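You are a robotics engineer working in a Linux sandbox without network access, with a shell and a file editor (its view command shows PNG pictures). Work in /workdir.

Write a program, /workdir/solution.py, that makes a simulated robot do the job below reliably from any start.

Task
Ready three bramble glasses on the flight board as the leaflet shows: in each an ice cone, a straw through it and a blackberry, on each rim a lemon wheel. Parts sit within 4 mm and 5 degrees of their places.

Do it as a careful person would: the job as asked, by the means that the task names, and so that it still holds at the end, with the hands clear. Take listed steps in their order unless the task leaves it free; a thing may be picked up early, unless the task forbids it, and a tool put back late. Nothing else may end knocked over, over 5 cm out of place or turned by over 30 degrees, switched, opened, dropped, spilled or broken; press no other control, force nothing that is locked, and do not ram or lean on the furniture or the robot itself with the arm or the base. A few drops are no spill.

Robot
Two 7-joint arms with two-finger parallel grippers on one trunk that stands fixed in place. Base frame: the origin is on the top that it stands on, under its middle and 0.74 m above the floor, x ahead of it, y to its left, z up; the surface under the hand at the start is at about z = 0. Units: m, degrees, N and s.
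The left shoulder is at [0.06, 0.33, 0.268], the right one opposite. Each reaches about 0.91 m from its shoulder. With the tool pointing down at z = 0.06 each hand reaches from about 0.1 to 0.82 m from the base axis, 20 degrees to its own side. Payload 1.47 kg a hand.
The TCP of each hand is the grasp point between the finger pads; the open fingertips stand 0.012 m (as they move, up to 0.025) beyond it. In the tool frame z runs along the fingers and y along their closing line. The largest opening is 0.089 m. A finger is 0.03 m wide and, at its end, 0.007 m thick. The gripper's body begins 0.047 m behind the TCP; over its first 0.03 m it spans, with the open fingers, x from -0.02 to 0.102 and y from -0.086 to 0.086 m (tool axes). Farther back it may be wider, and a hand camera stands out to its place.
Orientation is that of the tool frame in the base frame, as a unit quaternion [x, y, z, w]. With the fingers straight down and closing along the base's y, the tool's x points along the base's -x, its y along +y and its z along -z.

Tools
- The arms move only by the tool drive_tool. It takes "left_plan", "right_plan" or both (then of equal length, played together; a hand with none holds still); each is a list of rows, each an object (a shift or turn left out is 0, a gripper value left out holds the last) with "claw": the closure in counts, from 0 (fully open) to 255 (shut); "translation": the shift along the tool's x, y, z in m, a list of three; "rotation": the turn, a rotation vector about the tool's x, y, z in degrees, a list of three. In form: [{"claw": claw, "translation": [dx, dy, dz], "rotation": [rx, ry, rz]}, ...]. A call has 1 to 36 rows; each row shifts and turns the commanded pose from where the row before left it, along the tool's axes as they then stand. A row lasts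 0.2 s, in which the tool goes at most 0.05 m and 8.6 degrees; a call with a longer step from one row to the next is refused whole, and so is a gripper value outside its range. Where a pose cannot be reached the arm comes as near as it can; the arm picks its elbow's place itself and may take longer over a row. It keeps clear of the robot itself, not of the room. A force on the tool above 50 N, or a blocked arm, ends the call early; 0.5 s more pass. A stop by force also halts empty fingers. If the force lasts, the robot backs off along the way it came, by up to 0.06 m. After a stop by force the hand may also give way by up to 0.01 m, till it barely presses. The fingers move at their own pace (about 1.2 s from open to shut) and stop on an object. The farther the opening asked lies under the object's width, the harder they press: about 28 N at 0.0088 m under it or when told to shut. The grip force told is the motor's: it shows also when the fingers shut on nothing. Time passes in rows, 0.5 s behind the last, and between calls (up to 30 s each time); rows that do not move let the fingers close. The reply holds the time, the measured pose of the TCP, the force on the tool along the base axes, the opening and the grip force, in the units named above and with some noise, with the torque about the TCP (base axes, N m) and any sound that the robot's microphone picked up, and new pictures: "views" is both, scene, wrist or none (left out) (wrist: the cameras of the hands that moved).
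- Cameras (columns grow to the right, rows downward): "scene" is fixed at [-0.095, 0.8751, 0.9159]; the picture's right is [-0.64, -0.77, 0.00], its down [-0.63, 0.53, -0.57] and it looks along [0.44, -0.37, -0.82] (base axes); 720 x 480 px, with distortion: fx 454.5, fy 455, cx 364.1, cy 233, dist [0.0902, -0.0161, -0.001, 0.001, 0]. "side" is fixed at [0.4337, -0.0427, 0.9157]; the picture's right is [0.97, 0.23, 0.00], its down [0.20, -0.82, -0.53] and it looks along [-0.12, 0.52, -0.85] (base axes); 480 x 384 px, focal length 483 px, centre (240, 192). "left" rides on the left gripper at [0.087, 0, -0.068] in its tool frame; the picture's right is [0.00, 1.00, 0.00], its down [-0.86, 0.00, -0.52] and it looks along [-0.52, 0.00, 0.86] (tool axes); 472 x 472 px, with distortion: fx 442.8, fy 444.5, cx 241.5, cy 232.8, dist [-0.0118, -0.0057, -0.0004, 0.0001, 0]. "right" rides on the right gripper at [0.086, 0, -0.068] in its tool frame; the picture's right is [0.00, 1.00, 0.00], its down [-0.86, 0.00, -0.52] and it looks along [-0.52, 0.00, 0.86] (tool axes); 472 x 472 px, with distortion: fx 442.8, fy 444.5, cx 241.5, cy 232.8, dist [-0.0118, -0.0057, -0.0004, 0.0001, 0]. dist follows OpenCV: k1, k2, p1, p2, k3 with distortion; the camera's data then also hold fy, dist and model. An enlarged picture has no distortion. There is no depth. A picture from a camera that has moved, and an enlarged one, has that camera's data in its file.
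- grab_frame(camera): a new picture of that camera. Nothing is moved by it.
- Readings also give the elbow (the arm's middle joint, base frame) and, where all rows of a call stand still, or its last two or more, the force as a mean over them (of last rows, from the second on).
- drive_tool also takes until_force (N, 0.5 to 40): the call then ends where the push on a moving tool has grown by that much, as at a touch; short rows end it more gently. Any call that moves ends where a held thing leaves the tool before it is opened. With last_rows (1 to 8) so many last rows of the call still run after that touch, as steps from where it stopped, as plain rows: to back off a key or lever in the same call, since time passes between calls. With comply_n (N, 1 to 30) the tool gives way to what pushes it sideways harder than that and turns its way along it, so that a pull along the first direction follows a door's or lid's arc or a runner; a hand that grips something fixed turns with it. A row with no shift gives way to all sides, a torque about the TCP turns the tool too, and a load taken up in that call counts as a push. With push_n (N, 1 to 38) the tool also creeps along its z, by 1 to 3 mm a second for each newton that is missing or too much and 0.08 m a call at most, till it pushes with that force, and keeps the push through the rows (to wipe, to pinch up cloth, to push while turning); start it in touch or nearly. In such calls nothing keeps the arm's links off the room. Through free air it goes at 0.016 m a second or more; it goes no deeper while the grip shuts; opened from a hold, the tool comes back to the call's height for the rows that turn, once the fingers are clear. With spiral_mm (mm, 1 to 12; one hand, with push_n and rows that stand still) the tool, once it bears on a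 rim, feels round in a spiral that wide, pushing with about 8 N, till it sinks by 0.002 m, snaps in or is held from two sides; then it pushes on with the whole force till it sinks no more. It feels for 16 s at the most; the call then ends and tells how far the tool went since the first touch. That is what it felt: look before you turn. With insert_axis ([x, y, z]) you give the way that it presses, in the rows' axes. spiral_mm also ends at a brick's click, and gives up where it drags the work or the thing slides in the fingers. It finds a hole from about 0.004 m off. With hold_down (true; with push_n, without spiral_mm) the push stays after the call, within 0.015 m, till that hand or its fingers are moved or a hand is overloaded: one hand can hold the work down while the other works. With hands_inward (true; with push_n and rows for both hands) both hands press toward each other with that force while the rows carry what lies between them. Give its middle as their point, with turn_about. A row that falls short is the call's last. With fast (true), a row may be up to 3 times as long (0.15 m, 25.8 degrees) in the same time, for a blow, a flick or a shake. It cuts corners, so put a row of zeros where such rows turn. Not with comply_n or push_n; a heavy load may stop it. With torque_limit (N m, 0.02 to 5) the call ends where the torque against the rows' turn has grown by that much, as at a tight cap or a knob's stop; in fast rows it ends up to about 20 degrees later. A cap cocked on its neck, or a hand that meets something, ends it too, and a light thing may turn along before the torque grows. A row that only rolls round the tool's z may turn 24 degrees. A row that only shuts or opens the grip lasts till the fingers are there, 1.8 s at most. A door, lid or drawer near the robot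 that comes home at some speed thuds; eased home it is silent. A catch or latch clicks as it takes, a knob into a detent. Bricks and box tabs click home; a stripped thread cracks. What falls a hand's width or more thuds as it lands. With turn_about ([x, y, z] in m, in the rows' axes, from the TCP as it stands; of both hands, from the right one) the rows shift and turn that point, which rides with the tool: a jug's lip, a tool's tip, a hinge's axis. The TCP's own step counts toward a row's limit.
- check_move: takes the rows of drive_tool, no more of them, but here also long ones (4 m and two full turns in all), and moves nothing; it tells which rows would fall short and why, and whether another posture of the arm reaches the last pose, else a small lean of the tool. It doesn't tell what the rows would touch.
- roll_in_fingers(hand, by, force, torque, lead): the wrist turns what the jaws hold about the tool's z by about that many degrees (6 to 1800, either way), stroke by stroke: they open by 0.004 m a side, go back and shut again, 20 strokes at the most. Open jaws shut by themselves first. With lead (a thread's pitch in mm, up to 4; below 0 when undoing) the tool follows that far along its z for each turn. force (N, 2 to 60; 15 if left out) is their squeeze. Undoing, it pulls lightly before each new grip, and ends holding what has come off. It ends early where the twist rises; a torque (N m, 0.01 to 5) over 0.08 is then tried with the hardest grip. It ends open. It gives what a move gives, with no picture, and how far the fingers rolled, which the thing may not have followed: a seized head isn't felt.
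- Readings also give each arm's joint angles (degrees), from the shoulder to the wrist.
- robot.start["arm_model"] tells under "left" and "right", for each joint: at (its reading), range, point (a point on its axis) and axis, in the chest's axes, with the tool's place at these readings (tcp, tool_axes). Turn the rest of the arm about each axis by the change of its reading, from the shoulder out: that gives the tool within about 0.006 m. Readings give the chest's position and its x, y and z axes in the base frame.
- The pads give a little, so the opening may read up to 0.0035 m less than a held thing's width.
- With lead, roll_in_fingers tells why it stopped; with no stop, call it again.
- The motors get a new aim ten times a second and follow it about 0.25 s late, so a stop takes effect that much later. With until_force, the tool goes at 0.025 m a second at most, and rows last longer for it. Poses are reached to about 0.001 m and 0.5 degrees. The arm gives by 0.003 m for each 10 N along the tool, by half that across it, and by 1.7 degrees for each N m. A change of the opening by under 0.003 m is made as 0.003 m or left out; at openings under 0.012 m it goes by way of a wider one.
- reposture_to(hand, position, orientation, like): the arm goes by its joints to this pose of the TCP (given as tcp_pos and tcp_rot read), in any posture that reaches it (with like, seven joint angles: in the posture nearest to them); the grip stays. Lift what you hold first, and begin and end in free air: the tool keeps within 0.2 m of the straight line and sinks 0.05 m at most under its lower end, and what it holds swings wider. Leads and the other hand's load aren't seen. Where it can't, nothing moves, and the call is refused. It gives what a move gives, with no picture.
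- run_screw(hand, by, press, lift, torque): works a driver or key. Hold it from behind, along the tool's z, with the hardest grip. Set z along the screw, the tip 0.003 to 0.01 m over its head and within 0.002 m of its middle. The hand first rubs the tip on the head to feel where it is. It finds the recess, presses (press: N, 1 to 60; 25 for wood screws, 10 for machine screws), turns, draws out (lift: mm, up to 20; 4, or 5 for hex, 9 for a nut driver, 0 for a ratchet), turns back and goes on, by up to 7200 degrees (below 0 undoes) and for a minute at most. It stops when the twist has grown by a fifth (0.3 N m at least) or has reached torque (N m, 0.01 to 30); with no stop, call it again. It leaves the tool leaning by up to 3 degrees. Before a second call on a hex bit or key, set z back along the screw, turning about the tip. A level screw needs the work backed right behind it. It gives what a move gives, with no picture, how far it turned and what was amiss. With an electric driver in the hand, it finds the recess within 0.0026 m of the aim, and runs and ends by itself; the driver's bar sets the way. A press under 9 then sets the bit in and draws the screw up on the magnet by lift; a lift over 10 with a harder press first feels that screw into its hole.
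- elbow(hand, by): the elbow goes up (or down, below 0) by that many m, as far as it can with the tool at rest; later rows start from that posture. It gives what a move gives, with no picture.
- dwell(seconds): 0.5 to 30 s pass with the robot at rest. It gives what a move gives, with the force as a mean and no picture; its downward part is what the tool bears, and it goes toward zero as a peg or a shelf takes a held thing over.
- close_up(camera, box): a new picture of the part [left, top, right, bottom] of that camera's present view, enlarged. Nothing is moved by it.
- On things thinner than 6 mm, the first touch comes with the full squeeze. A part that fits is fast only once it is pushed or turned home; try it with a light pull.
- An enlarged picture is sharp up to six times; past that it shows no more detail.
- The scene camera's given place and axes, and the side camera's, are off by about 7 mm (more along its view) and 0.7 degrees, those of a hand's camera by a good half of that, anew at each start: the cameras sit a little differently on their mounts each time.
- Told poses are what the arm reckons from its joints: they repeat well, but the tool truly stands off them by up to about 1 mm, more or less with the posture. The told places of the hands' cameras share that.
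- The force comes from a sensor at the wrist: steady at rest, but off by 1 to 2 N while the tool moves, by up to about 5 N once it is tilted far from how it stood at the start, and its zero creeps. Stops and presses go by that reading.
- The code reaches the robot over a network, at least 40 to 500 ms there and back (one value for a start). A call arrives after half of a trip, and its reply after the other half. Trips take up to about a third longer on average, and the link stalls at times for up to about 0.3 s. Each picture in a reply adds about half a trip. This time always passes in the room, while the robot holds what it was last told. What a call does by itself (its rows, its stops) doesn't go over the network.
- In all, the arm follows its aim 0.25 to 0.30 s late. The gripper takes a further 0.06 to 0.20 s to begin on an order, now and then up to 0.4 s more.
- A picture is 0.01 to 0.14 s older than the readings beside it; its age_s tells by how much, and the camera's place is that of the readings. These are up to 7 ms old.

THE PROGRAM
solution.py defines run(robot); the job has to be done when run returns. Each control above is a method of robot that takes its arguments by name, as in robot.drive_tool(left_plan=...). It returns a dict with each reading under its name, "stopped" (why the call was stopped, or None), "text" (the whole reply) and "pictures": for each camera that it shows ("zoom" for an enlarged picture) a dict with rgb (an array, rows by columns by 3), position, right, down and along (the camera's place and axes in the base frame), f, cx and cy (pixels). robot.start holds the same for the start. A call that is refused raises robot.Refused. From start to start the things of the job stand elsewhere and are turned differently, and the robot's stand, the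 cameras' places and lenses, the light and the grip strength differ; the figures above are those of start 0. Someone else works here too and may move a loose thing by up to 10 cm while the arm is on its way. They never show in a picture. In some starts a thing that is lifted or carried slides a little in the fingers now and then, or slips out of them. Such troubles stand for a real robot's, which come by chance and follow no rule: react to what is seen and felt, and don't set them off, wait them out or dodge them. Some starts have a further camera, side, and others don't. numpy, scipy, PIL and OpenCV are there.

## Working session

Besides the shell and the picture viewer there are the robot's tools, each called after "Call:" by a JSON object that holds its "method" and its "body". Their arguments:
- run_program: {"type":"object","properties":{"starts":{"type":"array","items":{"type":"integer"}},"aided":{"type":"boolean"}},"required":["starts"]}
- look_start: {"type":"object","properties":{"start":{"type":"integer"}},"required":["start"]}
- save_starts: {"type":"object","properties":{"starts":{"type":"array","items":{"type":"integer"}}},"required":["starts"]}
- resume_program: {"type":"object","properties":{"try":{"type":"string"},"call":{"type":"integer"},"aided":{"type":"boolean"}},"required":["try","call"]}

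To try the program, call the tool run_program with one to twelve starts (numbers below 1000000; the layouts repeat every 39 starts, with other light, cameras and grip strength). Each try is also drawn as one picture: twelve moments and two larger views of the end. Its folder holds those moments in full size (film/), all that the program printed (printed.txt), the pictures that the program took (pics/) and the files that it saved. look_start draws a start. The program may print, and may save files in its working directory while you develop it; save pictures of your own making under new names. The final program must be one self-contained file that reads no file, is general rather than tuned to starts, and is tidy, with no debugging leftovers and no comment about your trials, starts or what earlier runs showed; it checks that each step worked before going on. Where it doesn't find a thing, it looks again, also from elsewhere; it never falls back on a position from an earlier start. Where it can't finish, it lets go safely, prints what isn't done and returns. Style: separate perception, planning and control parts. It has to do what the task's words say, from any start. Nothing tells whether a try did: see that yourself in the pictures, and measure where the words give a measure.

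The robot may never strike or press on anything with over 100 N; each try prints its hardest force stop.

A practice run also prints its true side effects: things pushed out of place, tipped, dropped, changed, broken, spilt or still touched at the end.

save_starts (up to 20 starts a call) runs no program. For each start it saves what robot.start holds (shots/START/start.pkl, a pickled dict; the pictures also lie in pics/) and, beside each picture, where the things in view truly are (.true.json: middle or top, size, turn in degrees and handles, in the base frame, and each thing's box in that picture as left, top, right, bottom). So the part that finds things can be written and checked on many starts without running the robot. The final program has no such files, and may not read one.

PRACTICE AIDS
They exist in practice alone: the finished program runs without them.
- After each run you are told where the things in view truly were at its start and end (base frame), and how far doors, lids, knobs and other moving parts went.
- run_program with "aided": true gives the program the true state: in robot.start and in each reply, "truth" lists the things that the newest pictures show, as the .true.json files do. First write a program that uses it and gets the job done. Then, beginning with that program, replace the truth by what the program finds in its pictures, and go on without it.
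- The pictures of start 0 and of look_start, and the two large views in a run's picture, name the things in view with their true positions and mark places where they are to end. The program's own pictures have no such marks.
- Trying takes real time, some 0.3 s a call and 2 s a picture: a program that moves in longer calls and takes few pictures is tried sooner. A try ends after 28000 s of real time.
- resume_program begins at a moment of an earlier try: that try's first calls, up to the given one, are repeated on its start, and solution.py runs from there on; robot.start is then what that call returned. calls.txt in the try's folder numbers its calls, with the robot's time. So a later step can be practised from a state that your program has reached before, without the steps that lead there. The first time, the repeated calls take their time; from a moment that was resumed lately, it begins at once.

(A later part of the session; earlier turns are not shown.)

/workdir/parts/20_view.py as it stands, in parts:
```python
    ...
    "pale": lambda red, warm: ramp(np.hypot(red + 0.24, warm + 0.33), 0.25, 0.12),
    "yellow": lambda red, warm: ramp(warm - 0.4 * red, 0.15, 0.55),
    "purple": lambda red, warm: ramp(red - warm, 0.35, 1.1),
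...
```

```bash
cd /workdir; cat parts/40_control.py dev/job_aided.py; cat dev/build.py dev/data.py dev/tsurvey.py dev/plantest.py
```

```text
# ======================================================================================
# Control: one arm with its gripper and camera
# ======================================================================================

class Setback(Exception):
    """A step did not go as planned."""


class Rig:
    """The robot and its newest readings."""

    def __init__(self, robot):
        self.robot, self.reply = robot, robot.start

    def call(self, control, **arguments):
        try:
            reply = getattr(self.robot, control)(**arguments)
        except self.robot.Refused as refusal:
            raise Setback(f"{control} was refused: {refusal}") from None
        self.reply = {**self.reply, **reply}
        return reply


class Hand:
    MAX_ROWS, ROW_TIME = 36, 0.2

    def __init__(self, rig, side):
        self.rig, self.side = rig, side
        self.camera = Camera()

    def reading(self, name):
        return np.array(self.rig.reply[f"{self.side}_{name}"], float)

    @property
    def pos(self):
        return self.reading("tcp_pos")

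    @property
    def rot(self):
        return Rotation.from_quat(self.reading("tcp_rot")).as_matrix()

    @property
    def pose(self):
        return Pose(self.pos, self.rot)

    @property
    def posture(self):
        return np.radians(self.reading("joint angles"))

    @property
    def opening(self):
        return float(self.reading("opening"))

    @property
    def force(self):
        return self.reading("wrist_force")

    def drive(self, rows, **options):
        """Plays the rows; returns why they were stopped, or None."""
        for first in range(0, len(rows), self.MAX_ROWS):
            plan = {f"{self.side}_plan": rows[first:first + self.MAX_ROWS]}
            stopped = self.rig.call("drive_tool", **plan, **options)["stopped"]
            if stopped:
                return stopped
        return None

    def rows_through(self, poses, speed):
        """Rows along straight lines through the poses, easing in and out of each."""
        rows, pos, rot = [], self.pos, self.rot
        for goal, goal_rot in poses:
            shift, turn = goal - pos, rotvec_of(rot.T @ goal_rot)
            count = int(np.ceil(max(np.linalg.norm(shift) / (speed * self.ROW_TIME), np.linalg.norm(turn) / 0.13, 1)))
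            shares = np.r_[0.5, np.ones(count - 1), 0.5] if count > 1 else np.ones(1)
            for share in shares / shares.sum():
                rows.append({"translation": (share * shift @ rot).tolist(),
                             "rotation": np.degrees(share * turn).tolist()})
                rot = rot @ matrix_of(share * turn)
            pos = goal
        return rows

    def move_through(self, poses, speed=0.15):
        stopped = self.drive(self.rows_through(poses, speed))
        if stopped:
            raise Setback(f"the {self.side} hand was stopped: {stopped}")

    def move(self, pos, rot=None, speed=0.15):
        self.move_through([(pos, self.rot if rot is None else rot)], speed)

    def settle_at(self, pos, rot, speed=0.1):
        """Moves, and trims what is left of the error."""
        for _ in range(3):
            self.move(pos, rot, speed)
            if np.linalg.norm(self.pos - pos) < 0.0003 and np.linalg.norm(rotvec_of(self.rot.T @ rot)) < 0.002:
                return
        if np.linalg.norm(self.pos - pos) > 0.002:
            raise Setback(f"the {self.side} hand does not reach its aim")

    def feel_toward(self, pos, force, speed=0.02):
        """Moves till the push on the tool has grown by `force`; tells whether it has."""
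        return bool(self.drive(self.rows_through([(pos, self.rot)], speed), until_force=force))

    def set_opening(self, opening):
        claw = int(round(255 * (1 - np.clip(opening / FULL_OPENING, 0, 1))))
        self.drive([{"claw": claw}])

    def reposture(self, posture):
        origins, axes = link_frames(self.side, posture)
        reply = self.rig.call("reposture_to", hand=self.side, position=origins[6].tolist(),
                              orientation=Rotation.from_matrix(axes[6]).as_quat().tolist(),
                              like=np.degrees(posture).tolist())
        if reply["stopped"]:
            raise Setback(f"the {self.side} arm was stopped: {reply['stopped']}")

    def can_reach(self, poses):
        rows = self.rows_through(poses, 0.2)[:self.MAX_ROWS]
        return "fall short" not in self.rig.call("check_move", **{f"{self.side}_plan": rows})["text"]

    def view(self):
        picture = self.rig.call("grab_frame", camera=self.side)["pictures"][self.side]
        return View(self.camera, picture, self.pose, self.opening)


import pickle
np.set_printoptions(precision=4,suppress=True,linewidth=170)
LOG=open('log.txt','w'); REC=[]
NAMES={'serving glass':GLASS,'ice cone':CONE,'purple straw':STRAW,'lemon wheel':WHEEL,'garnish blackberry':BERRY}
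PARKED = {"right": np.radians([-75, -20, 0, 110, 0, 90, 0.0]), "left": np.radians([0, -45, 0, 120, 0, 110, 0.0])}
def say(*a): print(*a,file=LOG,flush=True)
class Job:
    def __init__(self, robot):
        self.rig=Rig(robot); self.hands={s:Hand(self.rig,s) for s in SHOULDER}
        self.room=Room(); self.loose=[]; self.placed=[]; self.board=None
        self.n=0; call=self.rig.call
        def counted(control,**a):
            r=call(control,**a); self.n+=1
            if 'heard' in r['text'] or (r['stopped'] and 'asked' not in r['stopped']): say('   !!',self.n,r.get('clock'),control,r['stopped'],[l for l in r['text'].split('\n') if 'heard' in l],self.hands['left'].pos)
            return r
        self.rig.call=counted
    def see(self,hand,tag):
        v=hand.view(); v.truth=self.rig.reply.get('truth',[])
        REC.append(dict(n=self.n,tag=tag,truth=v.truth,tool=(v.tool.pos,v.tool.rot),opening=v.opening,cam={k:x for k,x in self.rig.reply['pictures'][hand.side].items() if k!='rgb'},q=hand.posture))
        pickle.dump(REC,open('rec.pkl','wb')); return v
    def true_part(self,v,kind,near,reach=0.13):
        c=[t for t in v.truth if NAMES.get(t['name']) is kind and np.linalg.norm(np.array(t['centre'])-near)<reach]
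        return min(c,key=lambda t:np.linalg.norm(np.array(t['centre'])-near)) if c else None
    def space(self,hand,skip=()):
        other=self.hands['right' if hand.side=='left' else 'left']
        c,r=arm_balls(other.side,other.posture[None],hand_balls(other.opening))
        posts=[p.posts() for p in self.loose+self.placed if p not in skip]
        return Space(hand.side,self.room,np.vstack(posts) if posts else np.zeros((0,4)),np.c_[c[0],r])
    def travel(self,hand,stands,balls,skip=(),upright=None):
        for stand in stands:
            route=plan_route(self.space(hand,skip),hand.posture,stand.posture,balls,upright)
            if route is None: say('   no route'); continue
            for goal in route:
                for q in hops(hand.side,hand.posture,goal): self.hop(hand,q)
            d=np.degrees(np.abs(hand.posture-stand.posture).max())
            if d>25: say('   posture off',d.round(1),np.degrees(stand.posture).round(),np.degrees(hand.posture).round())
            if len(stand.path)>1 and not hand.can_reach([(p,stand.rot) for p in stand.path]): say('   cannot reach',self.rig.reply['text'][:300]); continue
            return stand
        raise Setback('no way there')
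    def hop(self,hand,q,depth=0):
        q0=hand.posture
        try: hand.reposture(q)
        except Setback as e:
            if 'refused' not in str(e) or depth>2: raise
            o,a=link_frames(hand.side,np.linspace(q0,q,21)); tilt=np.degrees(np.arccos(-a[:,6,2,2]))
            say('   REFUSED',depth,'call',self.n,np.degrees(q0).round(),np.degrees(q).round(),o[0,6],o[-1,6],'tilt',tilt[[0,10,20]].round(),'minz %.3f'%o[:,6,2].min(),'dev %.3f'%np.linalg.norm(o[:,6]-np.linspace(o[0,6],o[-1,6],21),axis=1).max(),'open',hand.opening)
            self.hop(hand,(q0+q)/2,depth+1); self.hop(hand,q,depth+1)
    def look(self,hand,point,distances,slants=(0,.25,.5),tag='look'):
        balls=hand_balls(hand.opening)
        self.travel(hand,best_stands(self.space(hand),look_stands(np.array(point,float),distances,slants),balls,hand.posture),balls)
        return self.see(hand,tag)
    def absorb(self,v):
        for t in v.truth:
            if t['name']=='flight board': self.board=standing(at_height(t['centre'],0),np.radians(t['yaw']))
            k=NAMES.get(t['name'])
            if k and not any(p.kind is k and level_distance(p.pos,t['centre'])<.01 for p in self.loose+self.placed): self.loose.append(Part(k,standing(t['centre'],np.radians(t['yaw']))))
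    def survey(self):
        L,R=self.hands['left'],self.hands['right']
        c,r=arm_balls('left',L.posture[None],hand_balls(.0888)); self.room.wall_y=max(.48,(c[0][:,1]+r).max()+.015)
        self.travel(R,[Stand(None,[None],posture=PARKED['right'])],hand_balls(.0888))
        self.absorb(self.look(L,(.3,.6,0),(.55,.6),(.55,.7),'wall'))
        v=self.rig.call('grab_frame',camera='scene'); cy=[t['centre'][1] for t in v['truth']+self.rig.robot.start['truth'] if t['name']=='ice cone']
        wall=np.mean(cy)+.715; self.room.wall_y=wall
        for i in range(4):
            for x in ((.18,.42),(.42,.18))[i%2]:
                try: self.absorb(self.look(L,(x,wall-.16-.24*i,0),(.48,.54),tag='survey'))
                except Setback as e: say('survey',x,i,e)
        r=self.room; cy=wall-.715; fx=max(p.pos[0] for p in self.loose if p.kind in (WHEEL,BERRY))+.05
        r.back_x=fx+.19; r.free_x[:]=r.back_x; r.free_x[(r.YS>cy+.04)&(r.YS<cy+.48)]=fx; r.free_x[r.YS<cy-.2]=fx
        r.clutter_y=min(p.pos[1] for p in self.loose)-.06
        say('found',[sum(p.kind is k for p in self.loose) for k in KINDS])
        self.look(L,((fx+.08),cy+.36,.1),(.33,),(.6,.8),'leaflet')
    def seats(self): return sorted([self.board.apply([i*SEAT_PITCH,0,0]) for i in (-1,0,1)],key=lambda p:level_distance(p,SHOULDER['left']))
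    def calibrate(self):
        L=self.hands['left']; balls=hand_balls(.0888); p=self.board.pos*.5+self.seats()[2]*.5; out=bearing(p-SHOULDER['left'])
        for a,z,lean in ((-110,.22,0),(0,.22,0),(110,.22,0),(45,.14,-20),(-45,.3,-20)):
            R=tool_axes(out+np.radians(a),np.radians(lean))
            st=[Stand(tool_axes(out+np.radians(a+d),np.radians(lean)),[p+UP*(z+dz)],cost=abs(d)/30+dz*10) for d in (0,-20,20,-40,40) for dz in (0,.05)]
            try: self.travel(L,best_stands(self.space(L),st,balls,L.posture),balls); self.see(L,'calib')
            except Setback as e: say('calib',a,e)
    def rel(self,hand,tag,kind,held):
        v=self.see(hand,tag); exp=hand.pose@held; t=self.true_part(v,kind,exp.pos,.04)
        if t is None: say('  ',tag,'not seen'); return held
        d=(np.array(t['centre'])-exp.pos)@hand.rot
        dy=np.degrees(wrap(np.radians(t['yaw'])-exp.yaw,np.pi)) if kind in (WHEEL,BERRY) else 0
        if np.linalg.norm(d)>.0017 or t['tilt']>1 or abs(dy)>2: say('  ',tag,'SHIFT',(d*1000).round(1),'tilt',t['tilt'],'dyaw',round(dy,1),'open',hand.opening,hand.reading('finger_force'),'call',self.n)
        return Pose(held.pos+d,held.rot) if np.linalg.norm(d)>.001 else held
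    def close(self,h,kind):
        if kind not in (STRAW,WHEEL): return h.set_opening(GRIPS[kind].shut)
        out=[]; asks=[5.2]*6+[4.5]*6 if kind is STRAW else [6.3]*8
        for k,a in enumerate(asks+asks[:1]*0):
            if k: h.set_opening(.013+.0037*k%.011)
            h.set_opening(a/1000); out.append('%.1f/%.1f'%(h.opening*1000,h.reading('finger_force')))
            if h.reading('finger_force')>10: break
        if kind is WHEEL:
            for k in range(8):
                if h.reading('finger_force')>1.2: break
                h.set_opening(.013+.0037*k%.011); h.set_opening(.0063); out.append('%.1f/%.1f'%(h.opening*1000,h.reading('finger_force')))
        say('  close',kind.name,*out)
    def direction(self):
        h=self.hands['left']; costs=[]
        for yaw in (self.board.yaw,self.board.yaw+np.pi):
            c=0
            for kind in (WHEEL,BERRY):
                for seat in self.seats():
                    part=min((p for p in self.loose if p.kind is kind),key=lambda p:level_distance(p.pos,seat))
                    own=[p for p in self.placed if p.kind is GLASS and level_distance(p.pos,seat)<.01]
                    o=plan_pick(part,final_poses(kind,seat,yaw),self.space(h,[part]),self.space(h,[part]+own),h.posture)
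                    c+=o[0].cost if o else 30
            costs.append((c,yaw))
        say('direction',costs); return min(costs)[1]
    def install(self,kind,seat,yaw):
        h=self.hands['left']; g=GRIPS[kind]
        part=min((p for p in self.loose if p.kind is kind),key=lambda p:level_distance(p.pos,seat))
        gl=[p for p in self.placed if p.kind is GLASS and level_distance(p.pos,seat)<.01]
        cn=[p for p in self.placed if p.kind is CONE and level_distance(p.pos,seat)<.01]
        centre=cn[0].pos if kind is STRAW and cn else gl[0].pos if gl else seat
        finals=final_poses(kind,centre,yaw); own=gl+(cn if kind is STRAW else [])
        for attempt in range(5):
            h.set_opening(g.wide)
            stand=self.travel(h,plan_pick(part,finals,self.space(h,[part]),self.space(h,[part]+own),h.posture),hand_balls(g.wide))
            grasp=stand.note; moved=False
            for stage,rise in (('hover',g.rise),('near',{GLASS:.04,CONE:.035,STRAW:.04,WHEEL:.028,BERRY:.028}[kind])):
                tool=part.pose@grasp; h.settle_at(tool.pos+rise*UP,tool.rot)
                t=self.true_part(self.see(h,kind.name+' '+stage),kind,part.pos)
                others=[p for p in self.loose if p is not part and p.kind is kind]
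                if t is None or any(level_distance(p.pos,t['centre'])<.005 for p in others):
                    v=self.look(h,part.pos,(.4,),tag='refind'); c=[t for t in v.truth if NAMES.get(t['name']) is kind and not any(level_distance(p.pos,t['centre'])<.005 for p in others+self.placed if p.kind is kind)]
                    t=min(c,key=lambda t:level_distance(t['centre'],part.pos))
                d=level_distance(part.pos,t['centre']); old=part.pos
                part.pose=standing(t['centre'],np.radians(t['yaw']) if kind in (WHEEL,BERRY) else part.pose.yaw)
                if t['tilt']>8: say('  FALLEN',kind.name,t,'call',self.n); self.look(h,part.pos,(.25,),tag='fallen'); self.loose.remove(part); return
                if d>.003: say('  MOVED',kind.name,stage,old,'->',part.pos,'tilt',t['tilt'],'call',self.n)
                if d>.01: moved=True; h.move(h.pos+UP*.04); break
            if moved: continue
            tool=part.pose@grasp; h.settle_at(tool.pos+rise*UP,tool.rot)
            if h.feel_toward(tool.pos,3): say('  touched on the way down',h.pos-tool.pos,h.force)
            self.close(h,kind); self.see(h,kind.name+' gripped'); o,f=h.opening,h.reading('finger_force')
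            held=h.pose.inverse()@part.pose; z0=h.pos[2]
            try:
                h.move(h.pos+g.rise*UP,speed=.1); held=self.rel(h,kind.name+' lifted',kind,held)
                load=np.vstack([hand_balls(h.opening),Part(kind,held).balls()])
                st=self.travel(h,best_stands(self.space(h,[part]+own),place_stands(kind,finals,grasp),hand_balls(g.loose),h.posture),load,[part],h.rot.T@UP)
                final=release_pose(kind,st.note)
                held=self.rel(h,kind.name+' arrived',kind,held)
                tool=final@held.inverse(); h.settle_at(tool.pos+UP*{GLASS:.015,CONE:.012,STRAW:.108,WHEEL:.028,BERRY:.012}[kind],tool.rot)
                held=self.rel(h,kind.name+' poised',kind,held)
                tool=final@held.inverse(); h.settle_at(at_height(tool.pos,h.pos[2]),tool.rot)
                touched=h.feel_toward(tool.pos-UP*(0 if kind is BERRY else .004),3,.015)
            except Setback as e:
                say('  LOST',kind.name,e,'rise',round(h.pos[2]-z0,3),'call',self.n); self.rig.call('dwell',seconds=1); h.set_opening(g.wide); h.move(h.pos+UP*.03)
                v=self.look(h,part.pos,(.35,),tag='after drop'); say('   ',[(t['centre'],t['yaw'],t['tilt']) for t in v.truth if NAMES.get(t['name']) is kind],'was',part.pos); continue
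            dz=(h.pos-tool.pos)[2]; F=h.force
            h.set_opening(g.loose); self.see(h,kind.name+' released'); h.move(h.pos+UP*(.06 if kind is STRAW else g.descent),speed=.1)
            t=self.true_part(self.see(h,kind.name+' placed'),kind,st.note.pos)
            say(kind.name,'lean',round(np.degrees(np.arcsin(-grasp.rot[2,0]))),'grip',o,f,'touch',touched,round(dz*1000,1),F,'err',t and ((np.array(t['centre'])-st.note.pos)*1000).round(1),t and t['tilt'],t and kind in(WHEEL,BERRY) and round(np.degrees(wrap(np.radians(t['yaw'])-st.note.yaw,np.pi))),'call',self.n)
            self.loose.remove(part); self.placed.append(Part(kind,standing(t['centre'],st.note.yaw) if t else st.note)); return
def run(robot):
    j=Job(robot); j.survey(); j.calibrate(); h=j.hands['left']
    yaw=j.board.yaw
    if np.cos(yaw+WHEEL.bearing-bearing(j.board.pos-SHOULDER['left']))<0: yaw+=np.pi
    for kind in KINDS:
        if kind is WHEEL: yaw=j.direction()
        for seat in j.seats():
            try: j.install(kind,seat,yaw)
            except (Setback,ValueError) as e: say('FAILED',kind.name,repr(e),'call',j.n); h.set_opening(GRIPS[kind].wide); h.move(h.pos+UP*.05)
    h.set_opening(.0888)
    for seat in j.seats(): j.look(h,seat+UP*.1,(.24,.3),tag='final')
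    j.look(h,j.board.pos+UP*.1,(.42,),tag='final all')
import glob,sys
src=''.join(open(f).read() for f in sorted(glob.glob('/workdir/parts/*.py')))
open('/workdir/dev/sol.py','w').write(src)
extra=''.join('\n'+open(f).read() for f in sys.argv[1:])
open('/workdir/solution.py','w').write(src.rstrip('\n')+'\n'+extra)
import sys,glob,pickle; sys.path.insert(0,'/workdir/dev')
import numpy as np, cv2
from PIL import Image
import os
if os.path.exists("/workdir/pics/m1.png"): os.remove("/workdir/pics/m1.png")
def load(run):
    R=pickle.load(open(f'/workdir/runs/{run}/rec.pkl','rb'))
    fs=[f for f in sorted(glob.glob(f'/workdir/runs/{run}/pics/*_left.png'),key=lambda f:int(f.split('/')[-1].split('_')[0])) if not f.endswith('/000_left.png')]
    for r,f in zip(R,fs): r['file']=f
    return [r for r in R if 'file' in r]
def rgb(r): return np.array(Image.open(r['file']).convert('RGB'))
def montage(ims,cols,size,name):
    rows=(len(ims)+cols-1)//cols; M=Image.new('RGB',(size[0]*cols,size[1]*rows))
    for i,im in enumerate(ims): M.paste(Image.fromarray(im).resize(size,Image.LANCZOS),(i%cols*size[0],i//cols*size[1]))
    M.save('/workdir/pics/'+name)
from sol import *
np.set_printoptions(precision=2,suppress=True,linewidth=170)
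NAMES={'serving glass':GLASS,'ice cone':CONE,'purple straw':STRAW,'lemon wheel':WHEEL,'garnish blackberry':BERRY}
RUNS=['014_start1','016_start35','016_start2','016_start4','016_start7','025_start6','025_start12','025_start22','025_start42']
def view(r,cam):
    v=View(cam,{**r['cam'],'rgb':rgb(r)},Pose(*r['tool']),r['opening']); v.rec=r; return v
def truths(views,kind):
    out=[]
    for v in views:
        for t in v.rec['truth']:
            if (NAMES.get(t['name']) is kind or t['name']==kind) and not any(level_distance(t['centre'],o['centre'])<.005 for o in out): out.append(t)
    return out
def crop(v,p,half,size=120):
    c=v.project(np.array(p)); h=half/v.pixel_size(np.array(p)); k=size/(2*h)
    return cv2.warpAffine(v.rgb*np.where(v.seen>0,1,.5)[...,None].astype(np.float32),np.array([[k,0,size/2-k*c[0]],[0,k,size/2-k*c[1]]]),(size,size),flags=cv2.INTER_CUBIC).clip(0,255).astype(np.uint8)
def overlay(fit,v,half,size=240):
    im=crop(v,fit.pose.pos if not fit.matches else fit.pose.apply(np.concatenate([t.points for t,_,_ in fit.matches]).mean(0)),half,size)
    p=fit.pose.pos if not fit.matches else fit.pose.apply(np.concatenate([t.points for t,_,_ in fit.matches]).mean(0))
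    c=v.project(p); k=size/(2*half/v.pixel_size(p))
    for t,px,w in fit.matches:
        if t.view is v:
            for a in (v.project(fit.pose.apply(t.points))-c)*k+size/2:
                if 0<=a[0]<size-1 and 0<=a[1]<size-1: im[int(round(a[1])),int(round(a[0]))]=(0,255,0); im[int(round(a[1])),min(int(round(a[0]))+1,size-1)]=(0,255,0)
    return im
import sys,time; sys.path.insert(0,'dev')
from tfit import *
def test(run):
    cam=Camera(); R=load(run); V=[view(r,cam) for r in R if r['tag'] in('survey','wall')]; t0=time.time()
    learn_wood(cam,V[:1]); room=Room(); room.measure(V[:1]); w0=room.wall_y; learn_wood(cam,V); room.measure(V)
    grid=Grid((-.05,-.55),(.68,1.08)); s,b=search_board(V,Grid((-.05,-.55),(.68,1.08),.004))
    L=[Part(BOARD,b)]+[Part(GLASS,standing(p)) for s,p in search(GLASS,V,grid,.048,.005)[:3] if s>.3]
    calibrate(cam,V+[view(r,cam) for r in R if r['tag']=='calib'],L); d=cam.mount-TM[run,'base'][:6]; out=[]
    for kind in KINDS:
        T=[fix(run,t['centre']) for t in truths(V,kind)]
        out.append(' '.join((lambda d:'%.0f'%d if d<15 else 'X')(min(level_distance(p.pos,t) for t in T)*1000) for p in find_standing(kind,V,grid,room,[kind.stock_height])[:5]).ljust(10))
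    cy=np.mean([t['centre'][1] for t in truths(V,CONE)])
    return '%-8s'%run[4:]+'|'.join(out)+' wall %.2f %.2f back %.2f '%(w0-cy,room.wall_y-cy,room.back_x)+str(np.r_[d[:3]*1000,np.degrees(d[3:])].round(1))+' %.0fs'%(time.time()-t0)+'\n      '+' '.join('%d'%(100*np.interp(cy+y,room.YS,room.free_x)) for y in np.arange(-.4,.8,.05))
if __name__=='__main__':
    from multiprocessing import Pool
    with Pool(2) as p: print('\n'.join(p.map(test,sys.argv[1:] or RUNS)))
import sys,time; sys.path.insert(0,'dev')
from sol import *; from lay import truth; import pickle
np.set_printoptions(precision=2,suppress=True,linewidth=170)
NAMES={'serving glass':GLASS,'ice cone':CONE,'purple straw':STRAW,'lemon wheel':WHEEL,'garnish blackberry':BERRY}
def room_of(T):
    r=Room(); cy=np.mean([t['centre'][1] for t in T['ice cone']]); r.wall_y=cy+.715
    fx=max(max(t['centre'][0] for t in T['lemon wheel']),max(t['centre'][0] for t in T['garnish blackberry']))+.05
    r.back_x=fx+.19; r.free_x[:]=r.back_x; r.free_x[(r.YS>cy+.04)&(r.YS<cy+.48)]=fx; r.free_x[r.YS<cy-.2]=fx
    r.clutter_y=min(t['centre'][1] for t in T['purple straw'])-.06
    return r
PARK=np.radians([-75,-20,0,110,0,90,0.])
def test(s):
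    T=truth(s); room=room_of(T); t0=time.time()
    if any(len(T.get(n,[]))!=3 for n in NAMES): print(s,'missing',{n:len(T.get(n,[])) for n in NAMES})
    b=T['flight board'][0]; yaw=np.radians(b['yaw']); seats=[np.array(b['centre'])+i*.11*heading(yaw) for i in (-1,0,1)]
    seats.sort(key=lambda p:level_distance(p,SHOULDER['left']))
    c,r=arm_balls('right',PARK[None],hand_balls(.0888)); other=np.c_[c[0],r]
    res=[]
    for flip in (0,np.pi):
        loose=[Part(k,standing(t['centre'],np.radians(t['yaw']))) for n,k in NAMES.items() for t in T[n]]
        placed=[]; now=np.radians([0,-23,0,128,0,75,0.]); line=''
        sp=lambda skip: Space('left',room,np.vstack([p.posts() for p in loose+placed if p not in skip]),other)
        for kind in KINDS:
            line+=' | '
            for i,seat in enumerate(seats):
                cand=[p for p in loose if p.kind is kind]
                if not cand: continue
                part=min(cand,key=lambda p:level_distance(p.pos,seat))
                finals=final_poses(kind,seat,yaw+flip)
                own=[p for p in placed if level_distance(p.pos,seat)<.01 and (p.kind is GLASS or kind is STRAW)]
                if flip and kind in (GLASS,CONE,STRAW):
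                    loose.remove(part); placed.append(Part(kind,finals[0])); continue
                o=plan_pick(part,finals,sp([part]),sp([part]+own),now)
                if not o: line+=' XXX'; 
                else:
                    r1=plan_route(sp([]),now,o[0].posture,hand_balls(GRIPS[kind].wide))
                    pl=best_stands(sp([part]+own),place_stands(kind,finals,o[0].note),hand_balls(GRIPS[kind].loose),o[0].posture)
                    load=np.vstack([hand_balls(GRIPS[kind].holds[1]),Part(kind,o[0].note.inverse()).balls()])
                    r2=plan_route(sp([part]),o[0].posture,pl[0].posture,load,o[0].rot.T@UP) if pl else None
                    lean=np.degrees(np.arcsin(-o[0].note.rot[2,0]))
                    line+=' %.1f/%d/%s%s'%(o[0].cost,round(lean),len(r1) if r1 else 'N',len(r2) if r2 else 'N')
                    if pl: now=pl[0].posture
                loose.remove(part); placed.append(Part(kind,finals[0]))
        res.append(line)
    print(s,res[0],'  FLIP',res[1][9:],round(time.time()-t0),flush=True)
if __name__=='__main__':
    print(link_frames('right',PARK)[0][[3,6]])
    for s in map(int,sys.argv[1:]): test(s)
```

View /workdir/start0/pics/000_scene.png

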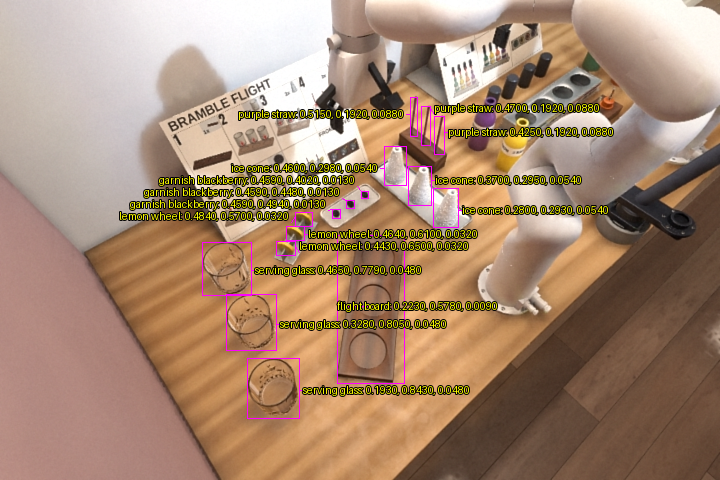

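```bash
cd /workdir; ls runs pics; cat dev/tfit.py dev/lay.py; tail -30 runs/025_start6/log.txt; head -c 1500 runs/025_start6/printed.txt
```

```text
pics:
a.png
cl.png
leaf2.png
leaf_m.png
m2.png
pt1.txt
pt2.txt
sv.png

runs:
003_start0
004_start0
005_start0
006_start35
007_start0
008_start0
009_start0
010_start0
011_start0
012_start0
013_start1
013_start35
014_start1
014_start35
015_start35
016_start2
016_start35
016_start4
016_start7
017_start2
018_start2
019_start2
020_start2
021_start2
022_start2
023_start2
024_start2
025_start12
025_start22
025_start42
025_start6
import sys,time; sys.path.insert(0,'dev')
from data import *
import sol
M=pickle.load(open('dev/mounts.pkl','rb')); TM=pickle.load(open('dev/true_mounts.pkl','rb'))
def camera(run):
    cam=Camera(); cam.mount,cam.wood=M[run]; return cam
def target(r,kind):
    c=[t for t in r['truth'] if NAMES.get(t['name']) is kind]
    return min(c,key=lambda t:level_distance(t['centre'],r['tool'][0])) if c else None
def fix(run,p):
    x=TM[run,'base']; return Pose(x[6:9],matrix_of(x[9:12])).inverse().apply(np.array(p,float))
def cases(kind,tags):
    out=[]
    for run in RUNS:
        cam=camera(run); cam.mount=TM[run,'base'][:6]
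        for r in load(run):
            if r['tag'] in [kind.name+' '+t for t in tags] and target(r,kind):
                t=target(r,kind); out.append((run,view(r,cam),standing(fix(run,t['centre']),np.radians(t['yaw'])),t))
    return out
def report(name,rows,worst=4):
    E=np.array([r[0] for r in rows]); q=np.array([r[1] for r in rows]); n=np.linalg.norm(E[:,:3],axis=1)
    print('%-22s n%d mean'%(name,len(E)),E.mean(0),'sd',E.std(0),'q',np.percentile(q,[0,10,50]),'worst',' '.join('%d:%.1f'%(i,n[i]) for i in np.argsort(-n)[:worst]))
    return np.argsort(-n)
def stock(kind,C,traces,extra=lambda p:[]):
    rng=np.random.default_rng(0); rows=[]; F=[]
    for run,v,true,t in C:
        turn=.1*(kind in(WHEEL,BERRY)); start=standing(true.pos+np.r_[rng.normal(0,.002,2),0],true.yaw+rng.normal(0,turn+1e-9))
        f=fit_outline(traces,[v],start,on_table(.003,turn)+extra(start)); b=bearing(v.tool.rot[:,1])-np.pi/2
        rows.append((np.r_[(f.pose.pos-true.pos)@rot_z(b)*1000,np.degrees(wrap(f.pose.yaw-true.yaw,np.pi))*(turn>0)],f.quality)); F.append(f)
    return rows,F
import pickle,json,glob,numpy as np,cv2
def truth(s):
    th={}
    for f in glob.glob(f'shots/{s%39}/pics/*.true.json'):
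        for t in json.load(open(f))['things']:
            th[(t['name'],tuple(t['centre']))]=t
    out={}
    for (n,c),t in th.items(): out.setdefault(n,[]).append(t)
    return out
if __name__=='__main__':
    ims=[]
    for s in range(39):
        T=truth(s); im=np.full((150,300,3),255,np.uint8); S=200
        P=lambda x,y:(int((1.03-y)*S),int((0.65-x)*S))
        for y in (.33,-.33): cv2.circle(im,P(.06,y),13,(0,0,0),-1)
        b=T['flight board'][0]; a=np.radians(b['yaw']); c=np.array(b['centre'][:2]); e=np.array([np.cos(a),np.sin(a)]); n=np.array([-e[1],e[0]])
        cv2.fillPoly(im,[np.array([P(*(c+i*.165*e+j*.055*n)) for i,j in ((1,1),(1,-1),(-1,-1),(-1,1))])],(40,80,140))
        for k,col,r in (('serving glass',(255,150,0),8),('ice cone',(150,150,150),6),('purple straw',(200,0,200),2),('lemon wheel',(0,200,255),4),('garnish blackberry',(0,0,0),2)):
            for t in T.get(k,[]): cv2.circle(im,P(*t['centre'][:2]),r,col,-1)
        cv2.putText(im,str(s),(250,20),0,.6,(0,0,255),2); cv2.rectangle(im,(0,0),(299,149),(0,0,0))
        ims.append(im)
        R=[c+i*.11*e for i in (-1,0,1)]
        dl=lambda p:np.hypot(p[0]-.06,p[1]-.33); dr=lambda p:np.hypot(p[0]-.06,p[1]+.33)
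        f=lambda L,d:'%.2f-%.2f'%(min(map(d,L)),max(map(d,L)))
        g=lambda k:[t['centre'] for t in T[k]]
        if s in (0,4,6,7,17,18,19,20,21,23,26,30,34,35,36,38): print(s,'board L',f(R,dl),'R',f(R,dr),'glass L',f(g('serving glass'),dl),'cone L',f(g('ice cone'),dl),'straw L',f(g('purple straw'),dl),'R',f(g('purple straw'),dr),[k for k in T if len(T[k])!=3 and k!='flight board'])
    ims+= [ims[0]*0]*3
    cv2.imwrite('dev/v.png',np.vstack([np.hstack(ims[i:i+6]) for i in range(0,42,6)]))
ice cone lean 0 grip 0.0301 27.3 touch True -0.5 [ 0.3 -0.2  0.3] err [0. 0. 0.] 0 False call 209
ice cone lean 0 grip 0.0288 27.9 touch True -0.7 [ 0.3 -0.1  0. ] err [0. 0. 0.] 0 False call 243
  close straw 5.9/2.7 5.9/0.6 5.9/0.0 5.9/0.0 5.9/4.4 5.9/0.4 5.6/4.8 5.6/5.0 5.6/4.8 5.6/5.2 5.6/4.9 5.6/5.3
   straw lifted SHIFT [-2.8 -1.   0.8] tilt 1 dyaw 0 open 0.0056 5.5 call 285
straw lean 15 grip 0.0056 5.3 touch True -0.4 [0.2 0.2 0. ] err [1. 0. 0.] 0 False call 302
  close straw 5.9/0.1 5.9/0.1 5.9/0.0 5.9/0.1 5.9/0.1 5.6/4.0 5.6/4.7 5.6/5.5 5.6/5.3 5.6/5.0 5.6/5.1 5.6/4.8
   straw lifted SHIFT [ 3.2  0.6 -0.2] tilt 3 dyaw 0 open 0.0056 5.2 call 344
   straw arrived SHIFT [-1.  -0.6 -0.2] tilt 2 dyaw 0 open 0.0056 4.5 call 347
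   straw poised SHIFT [1.  0.2 0.2] tilt 2 dyaw 0 open 0.0056 4.9 call 351
straw lean 0 grip 0.0056 4.8 touch True 100.1 [-0.1 -0.2  0. ] err [-82. -72.   0.] 0 False call 359
  close straw 5.9/0.1 5.9/0.1 5.9/0.1 5.9/4.0 5.9/0.1 5.9/0.0 5.6/5.1 5.6/5.0 5.6/4.9 5.6/5.0 5.6/5.0 5.6/5.0
   straw lifted SHIFT [-1.7 -0.8 -0.3] tilt 2 dyaw 0 open 0.0056 5.1 call 401
   straw arrived SHIFT [-0.7  0.1  0.8] tilt 2 dyaw 0 open 0.0056 4.9 call 405
   straw poised SHIFT [-0.2 -0.7 -0.2] tilt 2 dyaw 0 open 0.0056 5.2 call 409
straw lean 0 grip 0.0056 5.0 touch True -0.9 [ 0.  -0.2  0.6] err [-1.  0.  0.] 0 False call 418
direction [(np.float64(21.51349073082746), 0.7155849933176751), (np.float64(45.46291469784779), 3.857177646907468)]
  close lemon wheel 6.8/2.5 6.8/2.8 6.8/3.5 6.8/4.1 6.8/3.2 6.8/3.4 6.8/3.1 6.8/3.7
lemon wheel lean 30 grip 0.0068 3.7 touch True -0.3 [-0.1  0.2  0. ] err [ 0.  -0.3  0. ] 3 0 call 471
  close lemon wheel 6.8/3.5 6.8/3.5 6.8/3.6 6.8/4.1 6.8/3.8 6.8/4.0 6.8/3.6 6.8/4.2
   !! 517 538.4 drive_tool stopped in row 12 (left hand): the force on the tool changed by as much as was asked; the commanded pose now lies on the row's line, as far along as the tool got ['heard: thud'] [0.1663 0.5998 0.137 ]
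lemon wheel lean 0 grip 0.0068 4.2 touch True 2.3 [ 0.1 -0.1  0.1] err [ 0.  -0.3  0. ] 3 0 call 521
  close lemon wheel 6.8/3.6 6.8/3.4 6.8/3.9 6.8/3.7 6.8/4.2 6.8/4.3 6.8/3.7 6.8/3.9
lemon wheel lean 15 grip 0.0068 3.9 touch True -0.6 [-0.4 -0.9  0.5] err [ 1.  -0.3  0. ] 3 0 call 570
  LOST blackberry the left hand does not reach its aim rise 0.124 call 600
    [([0.076, 0.464, 0.077], 41.0, 74), ([0.39, 0.504, 0.013], 10.0, 0), ([0.399, 0.459, 0.013], 19.0, 0)] was [0.381 0.549 0.013]
  FALLEN blackberry {'name': 'garnish blackberry', 'centre': [0.076, 0.464, 0.077], 'size': [0.022, 0.019, 0.018], 'yaw': 41.0, 'tilt': 74, 'foot_top_z': [0.063, 0.091]} call 615
blackberry lean 15 grip 0.0195 3.6 touch False -0.4 [ 0.  -0.2  0.2] err [ -0.8   0.4 -13. ] 19 0 call 652
  touched on the way down [0.0001 0.0001 0.0021] [0.  0.  0.7]
   !! 668 683.9 drive_tool stopped in row 1 (left hand): the held thing left the tool; the commanded pose is now the measured one [] [0.4025 0.4488 0.0338]
blackberry lean -30 grip 0.0189 2.9 touch True 3.5 [0.  0.  1.1] err [  2.2   1.4 -13. ] 58 -7 call 686
```

View /workdir/pics/leaf_m.png

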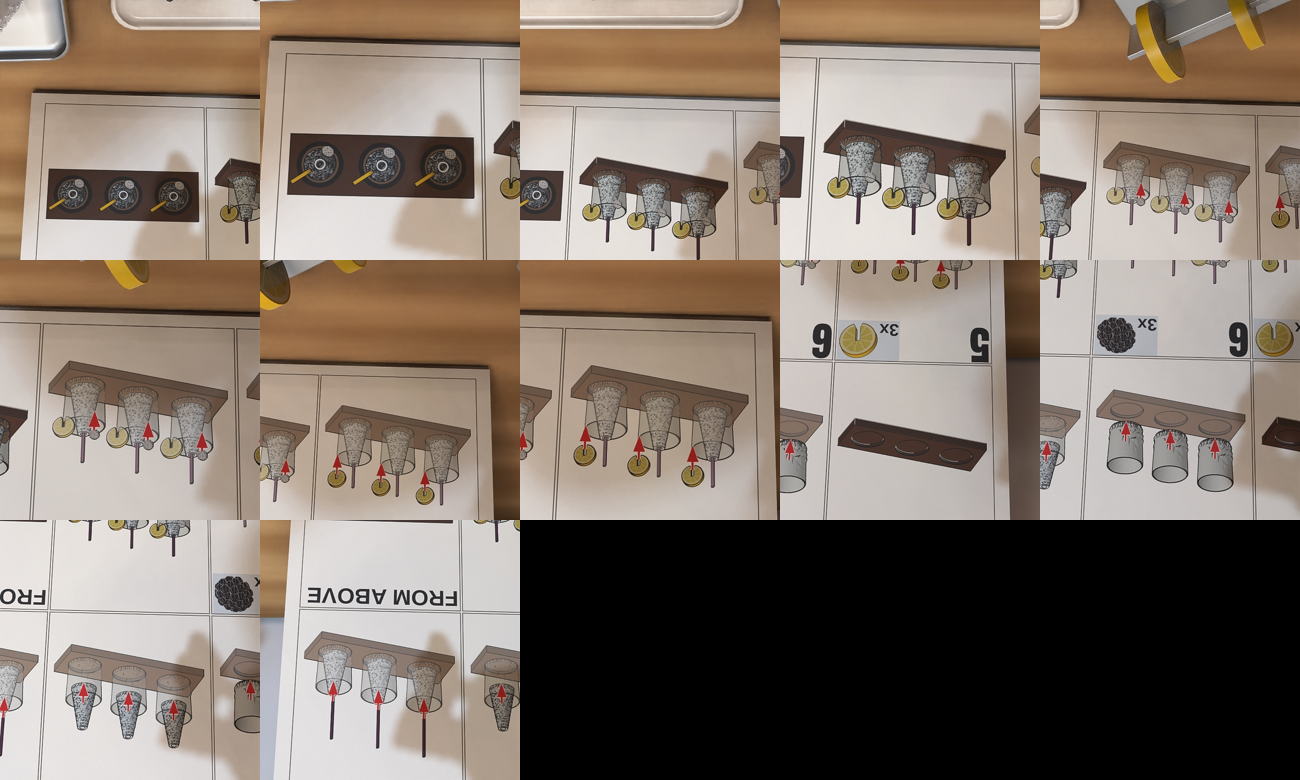

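View /workdir/pics/leaf2.png

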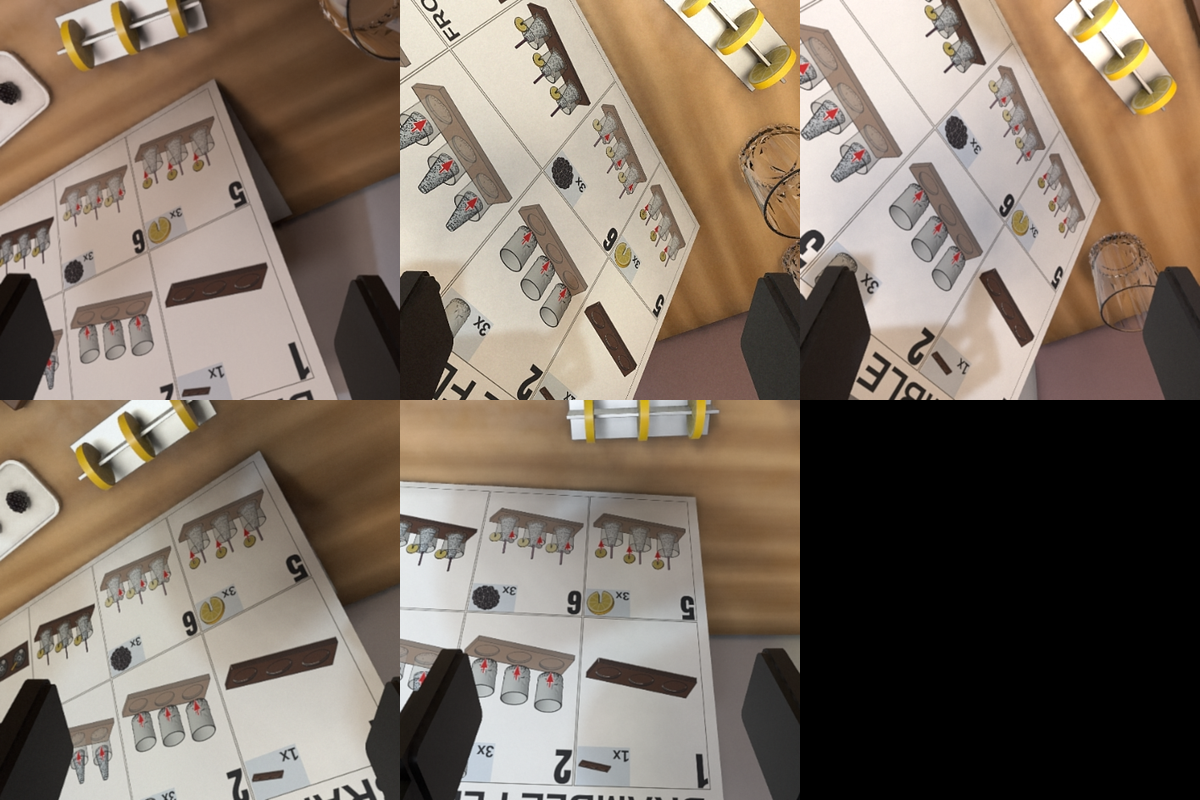

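```bash
cd /workdir; grep -h -A1 -E "MOVED|LOST|FALLEN|FAILED" runs/01[3-6]*/log.txt runs/025*/log.txt | cut -c1-260 | head -70; sed -i 's/"yellow": lambda red, warm: ramp(warm - 0.4 \* red, 0.15, 0.55)/"yellow": lambda red, warm: ramp(warm - red, 0.15, 0.6)/' parts/20_view.py; grep -n yellow parts/20_view.py
```

```text
  LOST blackberry reposture_to was refused: it found no way there; nothing moved rise 0.09 call 474
   !! 476 655.8 drive_tool None ['heard: thud'] [0.4104 0.3055 0.1233]
--
  LOST blackberry reposture_to was refused: it found no way there; nothing moved rise 0.09 call 498
   !! 500 686.6 drive_tool None ['heard: thud'] [0.4099 0.3045 0.1237]
--
  FALLEN blackberry {'name': 'garnish blackberry', 'centre': [0.491, 0.246, 0.01], 'size': [0.022, 0.019, 0.018], 'yaw': 71.0, 'tilt': 111, 'foot_top_z': [-0.007, 0.027]} call 512
  touched on the way down [-0.0002 -0.      0.0016] [-0.1  0.2  1.1]
  LOST blackberry reposture_to was refused: it found no way there; nothing moved rise 0.22 call 534
    [([0.313, 0.202, 0.008], -92.0, 62), ([0.491, 0.246, 0.01], 71.0, 111), ([0.416, 0.266, 0.013], 14.0, 0)] was [0.405 0.357 0.013]
--
  FALLEN blackberry {'name': 'garnish blackberry', 'centre': [0.491, 0.246, 0.01], 'size': [0.022, 0.019, 0.018], 'yaw': 71.0, 'tilt': 111, 'foot_top_z': [-0.007, 0.027]} call 548
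   blackberry arrived SHIFT [0.3 0.4 1.9] tilt 1 dyaw 0.2 open 0.0195 4.4 call 573
--
  LOST glass reposture_to was refused: it found no way there; nothing moved rise 0.316 call 58
   !! 60 68.1 drive_tool None ['heard: thud'] [0.5003 0.3648 0.4016]
--
  FALLEN glass {'name': 'serving glass', 'centre': [0.459, 0.26, 0.039], 'size': [0.082, 0.082, 0.096], 'yaw': -21.0, 'tilt': 87, 'foot_top_z': [-0.011, 0.088]} call 72
glass lean 30 grip 0.0809 27.4 touch True 0.4 [-0.1  0.3 -2.6] err [-1.  0.  0.] 0 False call 109
--
  LOST ice cone reposture_to was refused: it found no way there; nothing moved rise 0.336 call 165
   !! 167 170.0 drive_tool None ['heard: thud'] [ 0.353  -0.1141  0.4421]
--
  FALLEN ice cone {'name': 'ice cone', 'centre': [0.458, -0.241, 0.02], 'size': [0.058, 0.058, 0.1], 'yaw': -175.0, 'tilt': 100, 'foot_top_z': [-0.024, 0.064]} call 179
ice cone lean 0 grip 0.0289 27.8 touch True -0.2 [ 0.  -0.3  0.4] err [0. 0. 0.] 0 False call 215
--
  MOVED straw hover [ 0.252 -0.194  0.088] -> [ 0.253 -0.2    0.088] tilt 0 call 256
   posture off 3.8 [ 40. -70. -15. 147. -14. 102.  61.] [ 36. -69. -13. 147. -13. 102.  58.]
--
  MOVED straw hover [ 0.295 -0.206  0.088] -> [ 0.293 -0.22   0.088] tilt 0 call 293
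straw lean 0 grip 0.0061 4.6 touch True -0.7 [-0.5  0.3 -0.3] err [1. 1. 0.] 0 False call 329
  MOVED straw hover [ 0.339 -0.218  0.088] -> [ 0.332 -0.244  0.088] tilt 4 call 337
   straw lifted SHIFT [ 0.7 -0.7 -0.1] tilt 3 dyaw 0 open 0.0054 5.2 call 357
--
  LOST lemon wheel reposture_to was refused: it found no way there; nothing moved rise 0.09 call 391
   !! 393 387.6 drive_tool None ['heard: thud'] [0.3624 0.2943 0.1517]
--
  LOST lemon wheel reposture_to was refused: it found no way there; nothing moved rise 0.09 call 415
   !! 417 409.9 drive_tool None ['heard: thud'] [0.3627 0.2949 0.1517]
--
  LOST lemon wheel reposture_to was refused: it found no way there; nothing moved rise 0.091 call 439
   !! 441 432.0 drive_tool None ['heard: thud'] [0.3622 0.2963 0.1525]
--
  LOST lemon wheel reposture_to was refused: it found no way there; nothing moved rise 0.09 call 461
   !! 463 452.4 drive_tool None ['heard: thud'] [0.3618 0.2971 0.1517]
--
  LOST lemon wheel reposture_to was refused: it found no way there; nothing moved rise 0.091 call 485
   !! 487 474.6 drive_tool None ['heard: thud'] [0.3619 0.2983 0.1527]
--
  LOST blackberry reposture_to was refused: it found no way there; nothing moved rise 0.09 call 612
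   !! 614 589.7 drive_tool None ['heard: thud'] [0.4102 0.0954 0.1236]
--
  FALLEN blackberry {'name': 'garnish blackberry', 'centre': [0.403, 0.091, 0.014], 'size': [0.022, 0.019, 0.018], 'yaw': -1.0, 'tilt': 42, 'foot_top_z': [0.0, 0.029]} call 624
blackberry lean 0 grip 0.0197 4.8 touch False 0.4 [-0.4  0.1  0.1] err [-2.5 -4.3 -9. ] 38 9 call 660
--
  LOST blackberry the left hand was stopped: stopped in row 3 (left hand): the held thing left the tool; the commanded pose is now the measured one rise 0.038 call 505
    [([0.311, 0.149, 0.068], 68.0, 32), ([0.462, -0.067, 0.013], -3.0, 0), ([0.46, -0.113, 0.013], 6.0, 0)] was [ 0.462 -0.067  0.013]
--
FAILED ice cone Setback('no way there') call 153
   REFUSED 0 call 174 [ 51.  -8.  14. 127.   2.  61. 106.] [-13. -75.  33. 158.  32.  94. 104.] [ 0.2372 -0.0569  0.216 ] [0.215 0.204 0.228] tilt [0. 1. 0.] minz 0.216 dev 0.058 open 0.0289
--
FAILED lemon wheel Setback('no way there') call 333
lemon wheel lean 0 grip 0.0048 22.1 touch True 1.7 [-1.2  0.9  0.3] err [-0.8  0.1  0. ] 3 0 call 369
--
FAILED blackberry Setback('no way there') call 404
   REFUSED 0 call 426 [ 66. -21. -18. 142.  48.   1. -82.] [ 94. -38. -28. 143.  99. -41. -95.] [ 0.4504 -0.0145  0.3515] [0.4133 0.0884 0.3569] tilt [58. 69. 59.] minz 0.351 dev 0.049 open 0.0197
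--
FAILED blackberry Setback('no way there') call 459
   REFUSED 0 call 481 [ -1. -26. -16. 145.  48.   1.  72.] [ 17. -42. -31. 144.  96. -43.  80.] [0.5201 0.5282 0.3617] [0.3529 0.6423 0.3669] tilt [60. 71. 61.] minz 0.362 dev 0.055 open 0.0194
--
14:    "yellow": lambda red, warm: ramp(warm - red, 0.15, 0.6),
```

```bash
cd /workdir; for f in runs/016*/log.txt runs/025*/log.txt; do echo == $f; grep -A1 -E "MOVED|LOST|FALLEN|FAILED" $f | grep -v "^--" | grep -E "MOVED|LOST|FALLEN|FAILED|was \[" | cut -c1-230; done; cat runs/025_start22/printed.txt | head -30; tail -5 runs/025_start22/calls.txt
```

```text
== runs/016_start2/log.txt
  LOST blackberry the left hand was stopped: stopped in row 3 (left hand): the held thing left the tool; the commanded pose is now the measured one rise 0.038 call 505
    [([0.311, 0.149, 0.068], 68.0, 32), ([0.462, -0.067, 0.013], -3.0, 0), ([0.46, -0.113, 0.013], 6.0, 0)] was [ 0.462 -0.067  0.013]
== runs/016_start35/log.txt
FAILED ice cone Setback('no way there') call 153
FAILED lemon wheel Setback('no way there') call 333
FAILED blackberry Setback('no way there') call 404
== runs/016_start4/log.txt
FAILED blackberry Setback('no way there') call 459
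  LOST blackberry the left hand was stopped: stopped in row 6 (left hand): the held thing left the tool; the commanded pose is now the measured one rise 0.081 call 520
    [([0.17, 0.493, 0.07], 179.0, 26), ([0.426, 0.433, 0.014], -105.0, 135), ([0.41, 0.366, 0.013], 13.0, 0)] was [0.406 0.412 0.013]
  FALLEN blackberry {'name': 'garnish blackberry', 'centre': [0.426, 0.433, 0.014], 'size': [0.022, 0.019, 0.018], 'yaw': -105.0, 'tilt': 135, 'foot_top_z': [0.0, 0.028]} call 532
== runs/016_start7/log.txt
FAILED ice cone Setback('no way there') call 145
FAILED blackberry Setback('no way there') call 432
== runs/025_start12/log.txt
  LOST lemon wheel reposture_to was refused: it found no way there; nothing moved rise 0.135 call 463
    [([0.484, 0.278, 0.032], -6.0, 0), ([0.48, 0.234, 0.032], -6.0, 0), ([0.14, 0.242, 0.105], 131.0, 3)] was [0.475 0.189 0.032]
  MOVED lemon wheel hover [0.475 0.189 0.032] -> [0.14  0.242 0.105] tilt 3 call 477
  LOST lemon wheel reposture_to was refused: it found no way there; nothing moved rise 0.067 call 513
    [([0.484, 0.278, 0.032], -6.0, 0), ([0.48, 0.234, 0.032], -6.0, 0), ([0.139, 0.242, 0.105], 131.0, 3)] was [0.14  0.242 0.105]
FAILED lemon wheel Setback('reposture_to was refused: it found no way there; nothing moved') call 520
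FAILED lemon wheel Setback('no way there') call 523
FAILED lemon wheel Setback('reposture_to was refused: it found no way there; nothing moved') call 528
== runs/025_start22/log.txt
  LOST blackberry reposture_to was refused: it found no way there; nothing moved rise 0.164 call 582
    [([0.161, 0.155, 0.027], -169.0, 0), ([0.357, -0.015, 0.013], -21.0, 0), ([0.341, -0.058, 0.013], -12.0, 0)] was [0.373 0.029 0.013]
  MOVED blackberry hover [0.373 0.029 0.013] -> [0.161 0.155 0.027] tilt 0 call 596
FAILED blackberry Setback('no way there') call 598
FAILED blackberry Setback('no way there') call 601
== runs/025_start42/log.txt
  LOST straw the left hand was stopped: stopped in row 6 (left hand): the held thing left the tool; the commanded pose is now the measured one rise 0.079 call 396
    [([0.264, -0.154, 0.088], -70.0, 0), ([0.14, 0.288, 0.003], 15.0, 90), ([0.267, 0.335, 0.106], -31.0, 0)] was [ 0.264 -0.154  0.088]
== runs/025_start6/log.txt
  LOST blackberry the left hand does not reach its aim rise 0.124 call 600
    [([0.076, 0.464, 0.077], 41.0, 74), ([0.39, 0.504, 0.013], 10.0, 0), ([0.399, 0.459, 0.013], 19.0, 0)] was [0.381 0.549 0.013]
  FALLEN blackberry {'name': 'garnish blackberry', 'centre': [0.076, 0.464, 0.077], 'size': [0.022, 0.019, 0.018], 'yaw': 41.0, 'tilt': 74, 'foot_top_z': [0.063, 0.091]} call 615
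642 847.6 s grab_frame
643 849.3 s reposture_to
644 849.6 s grab_frame
645 851.6 s reposture_to
646 852.0 s grab_frame
```

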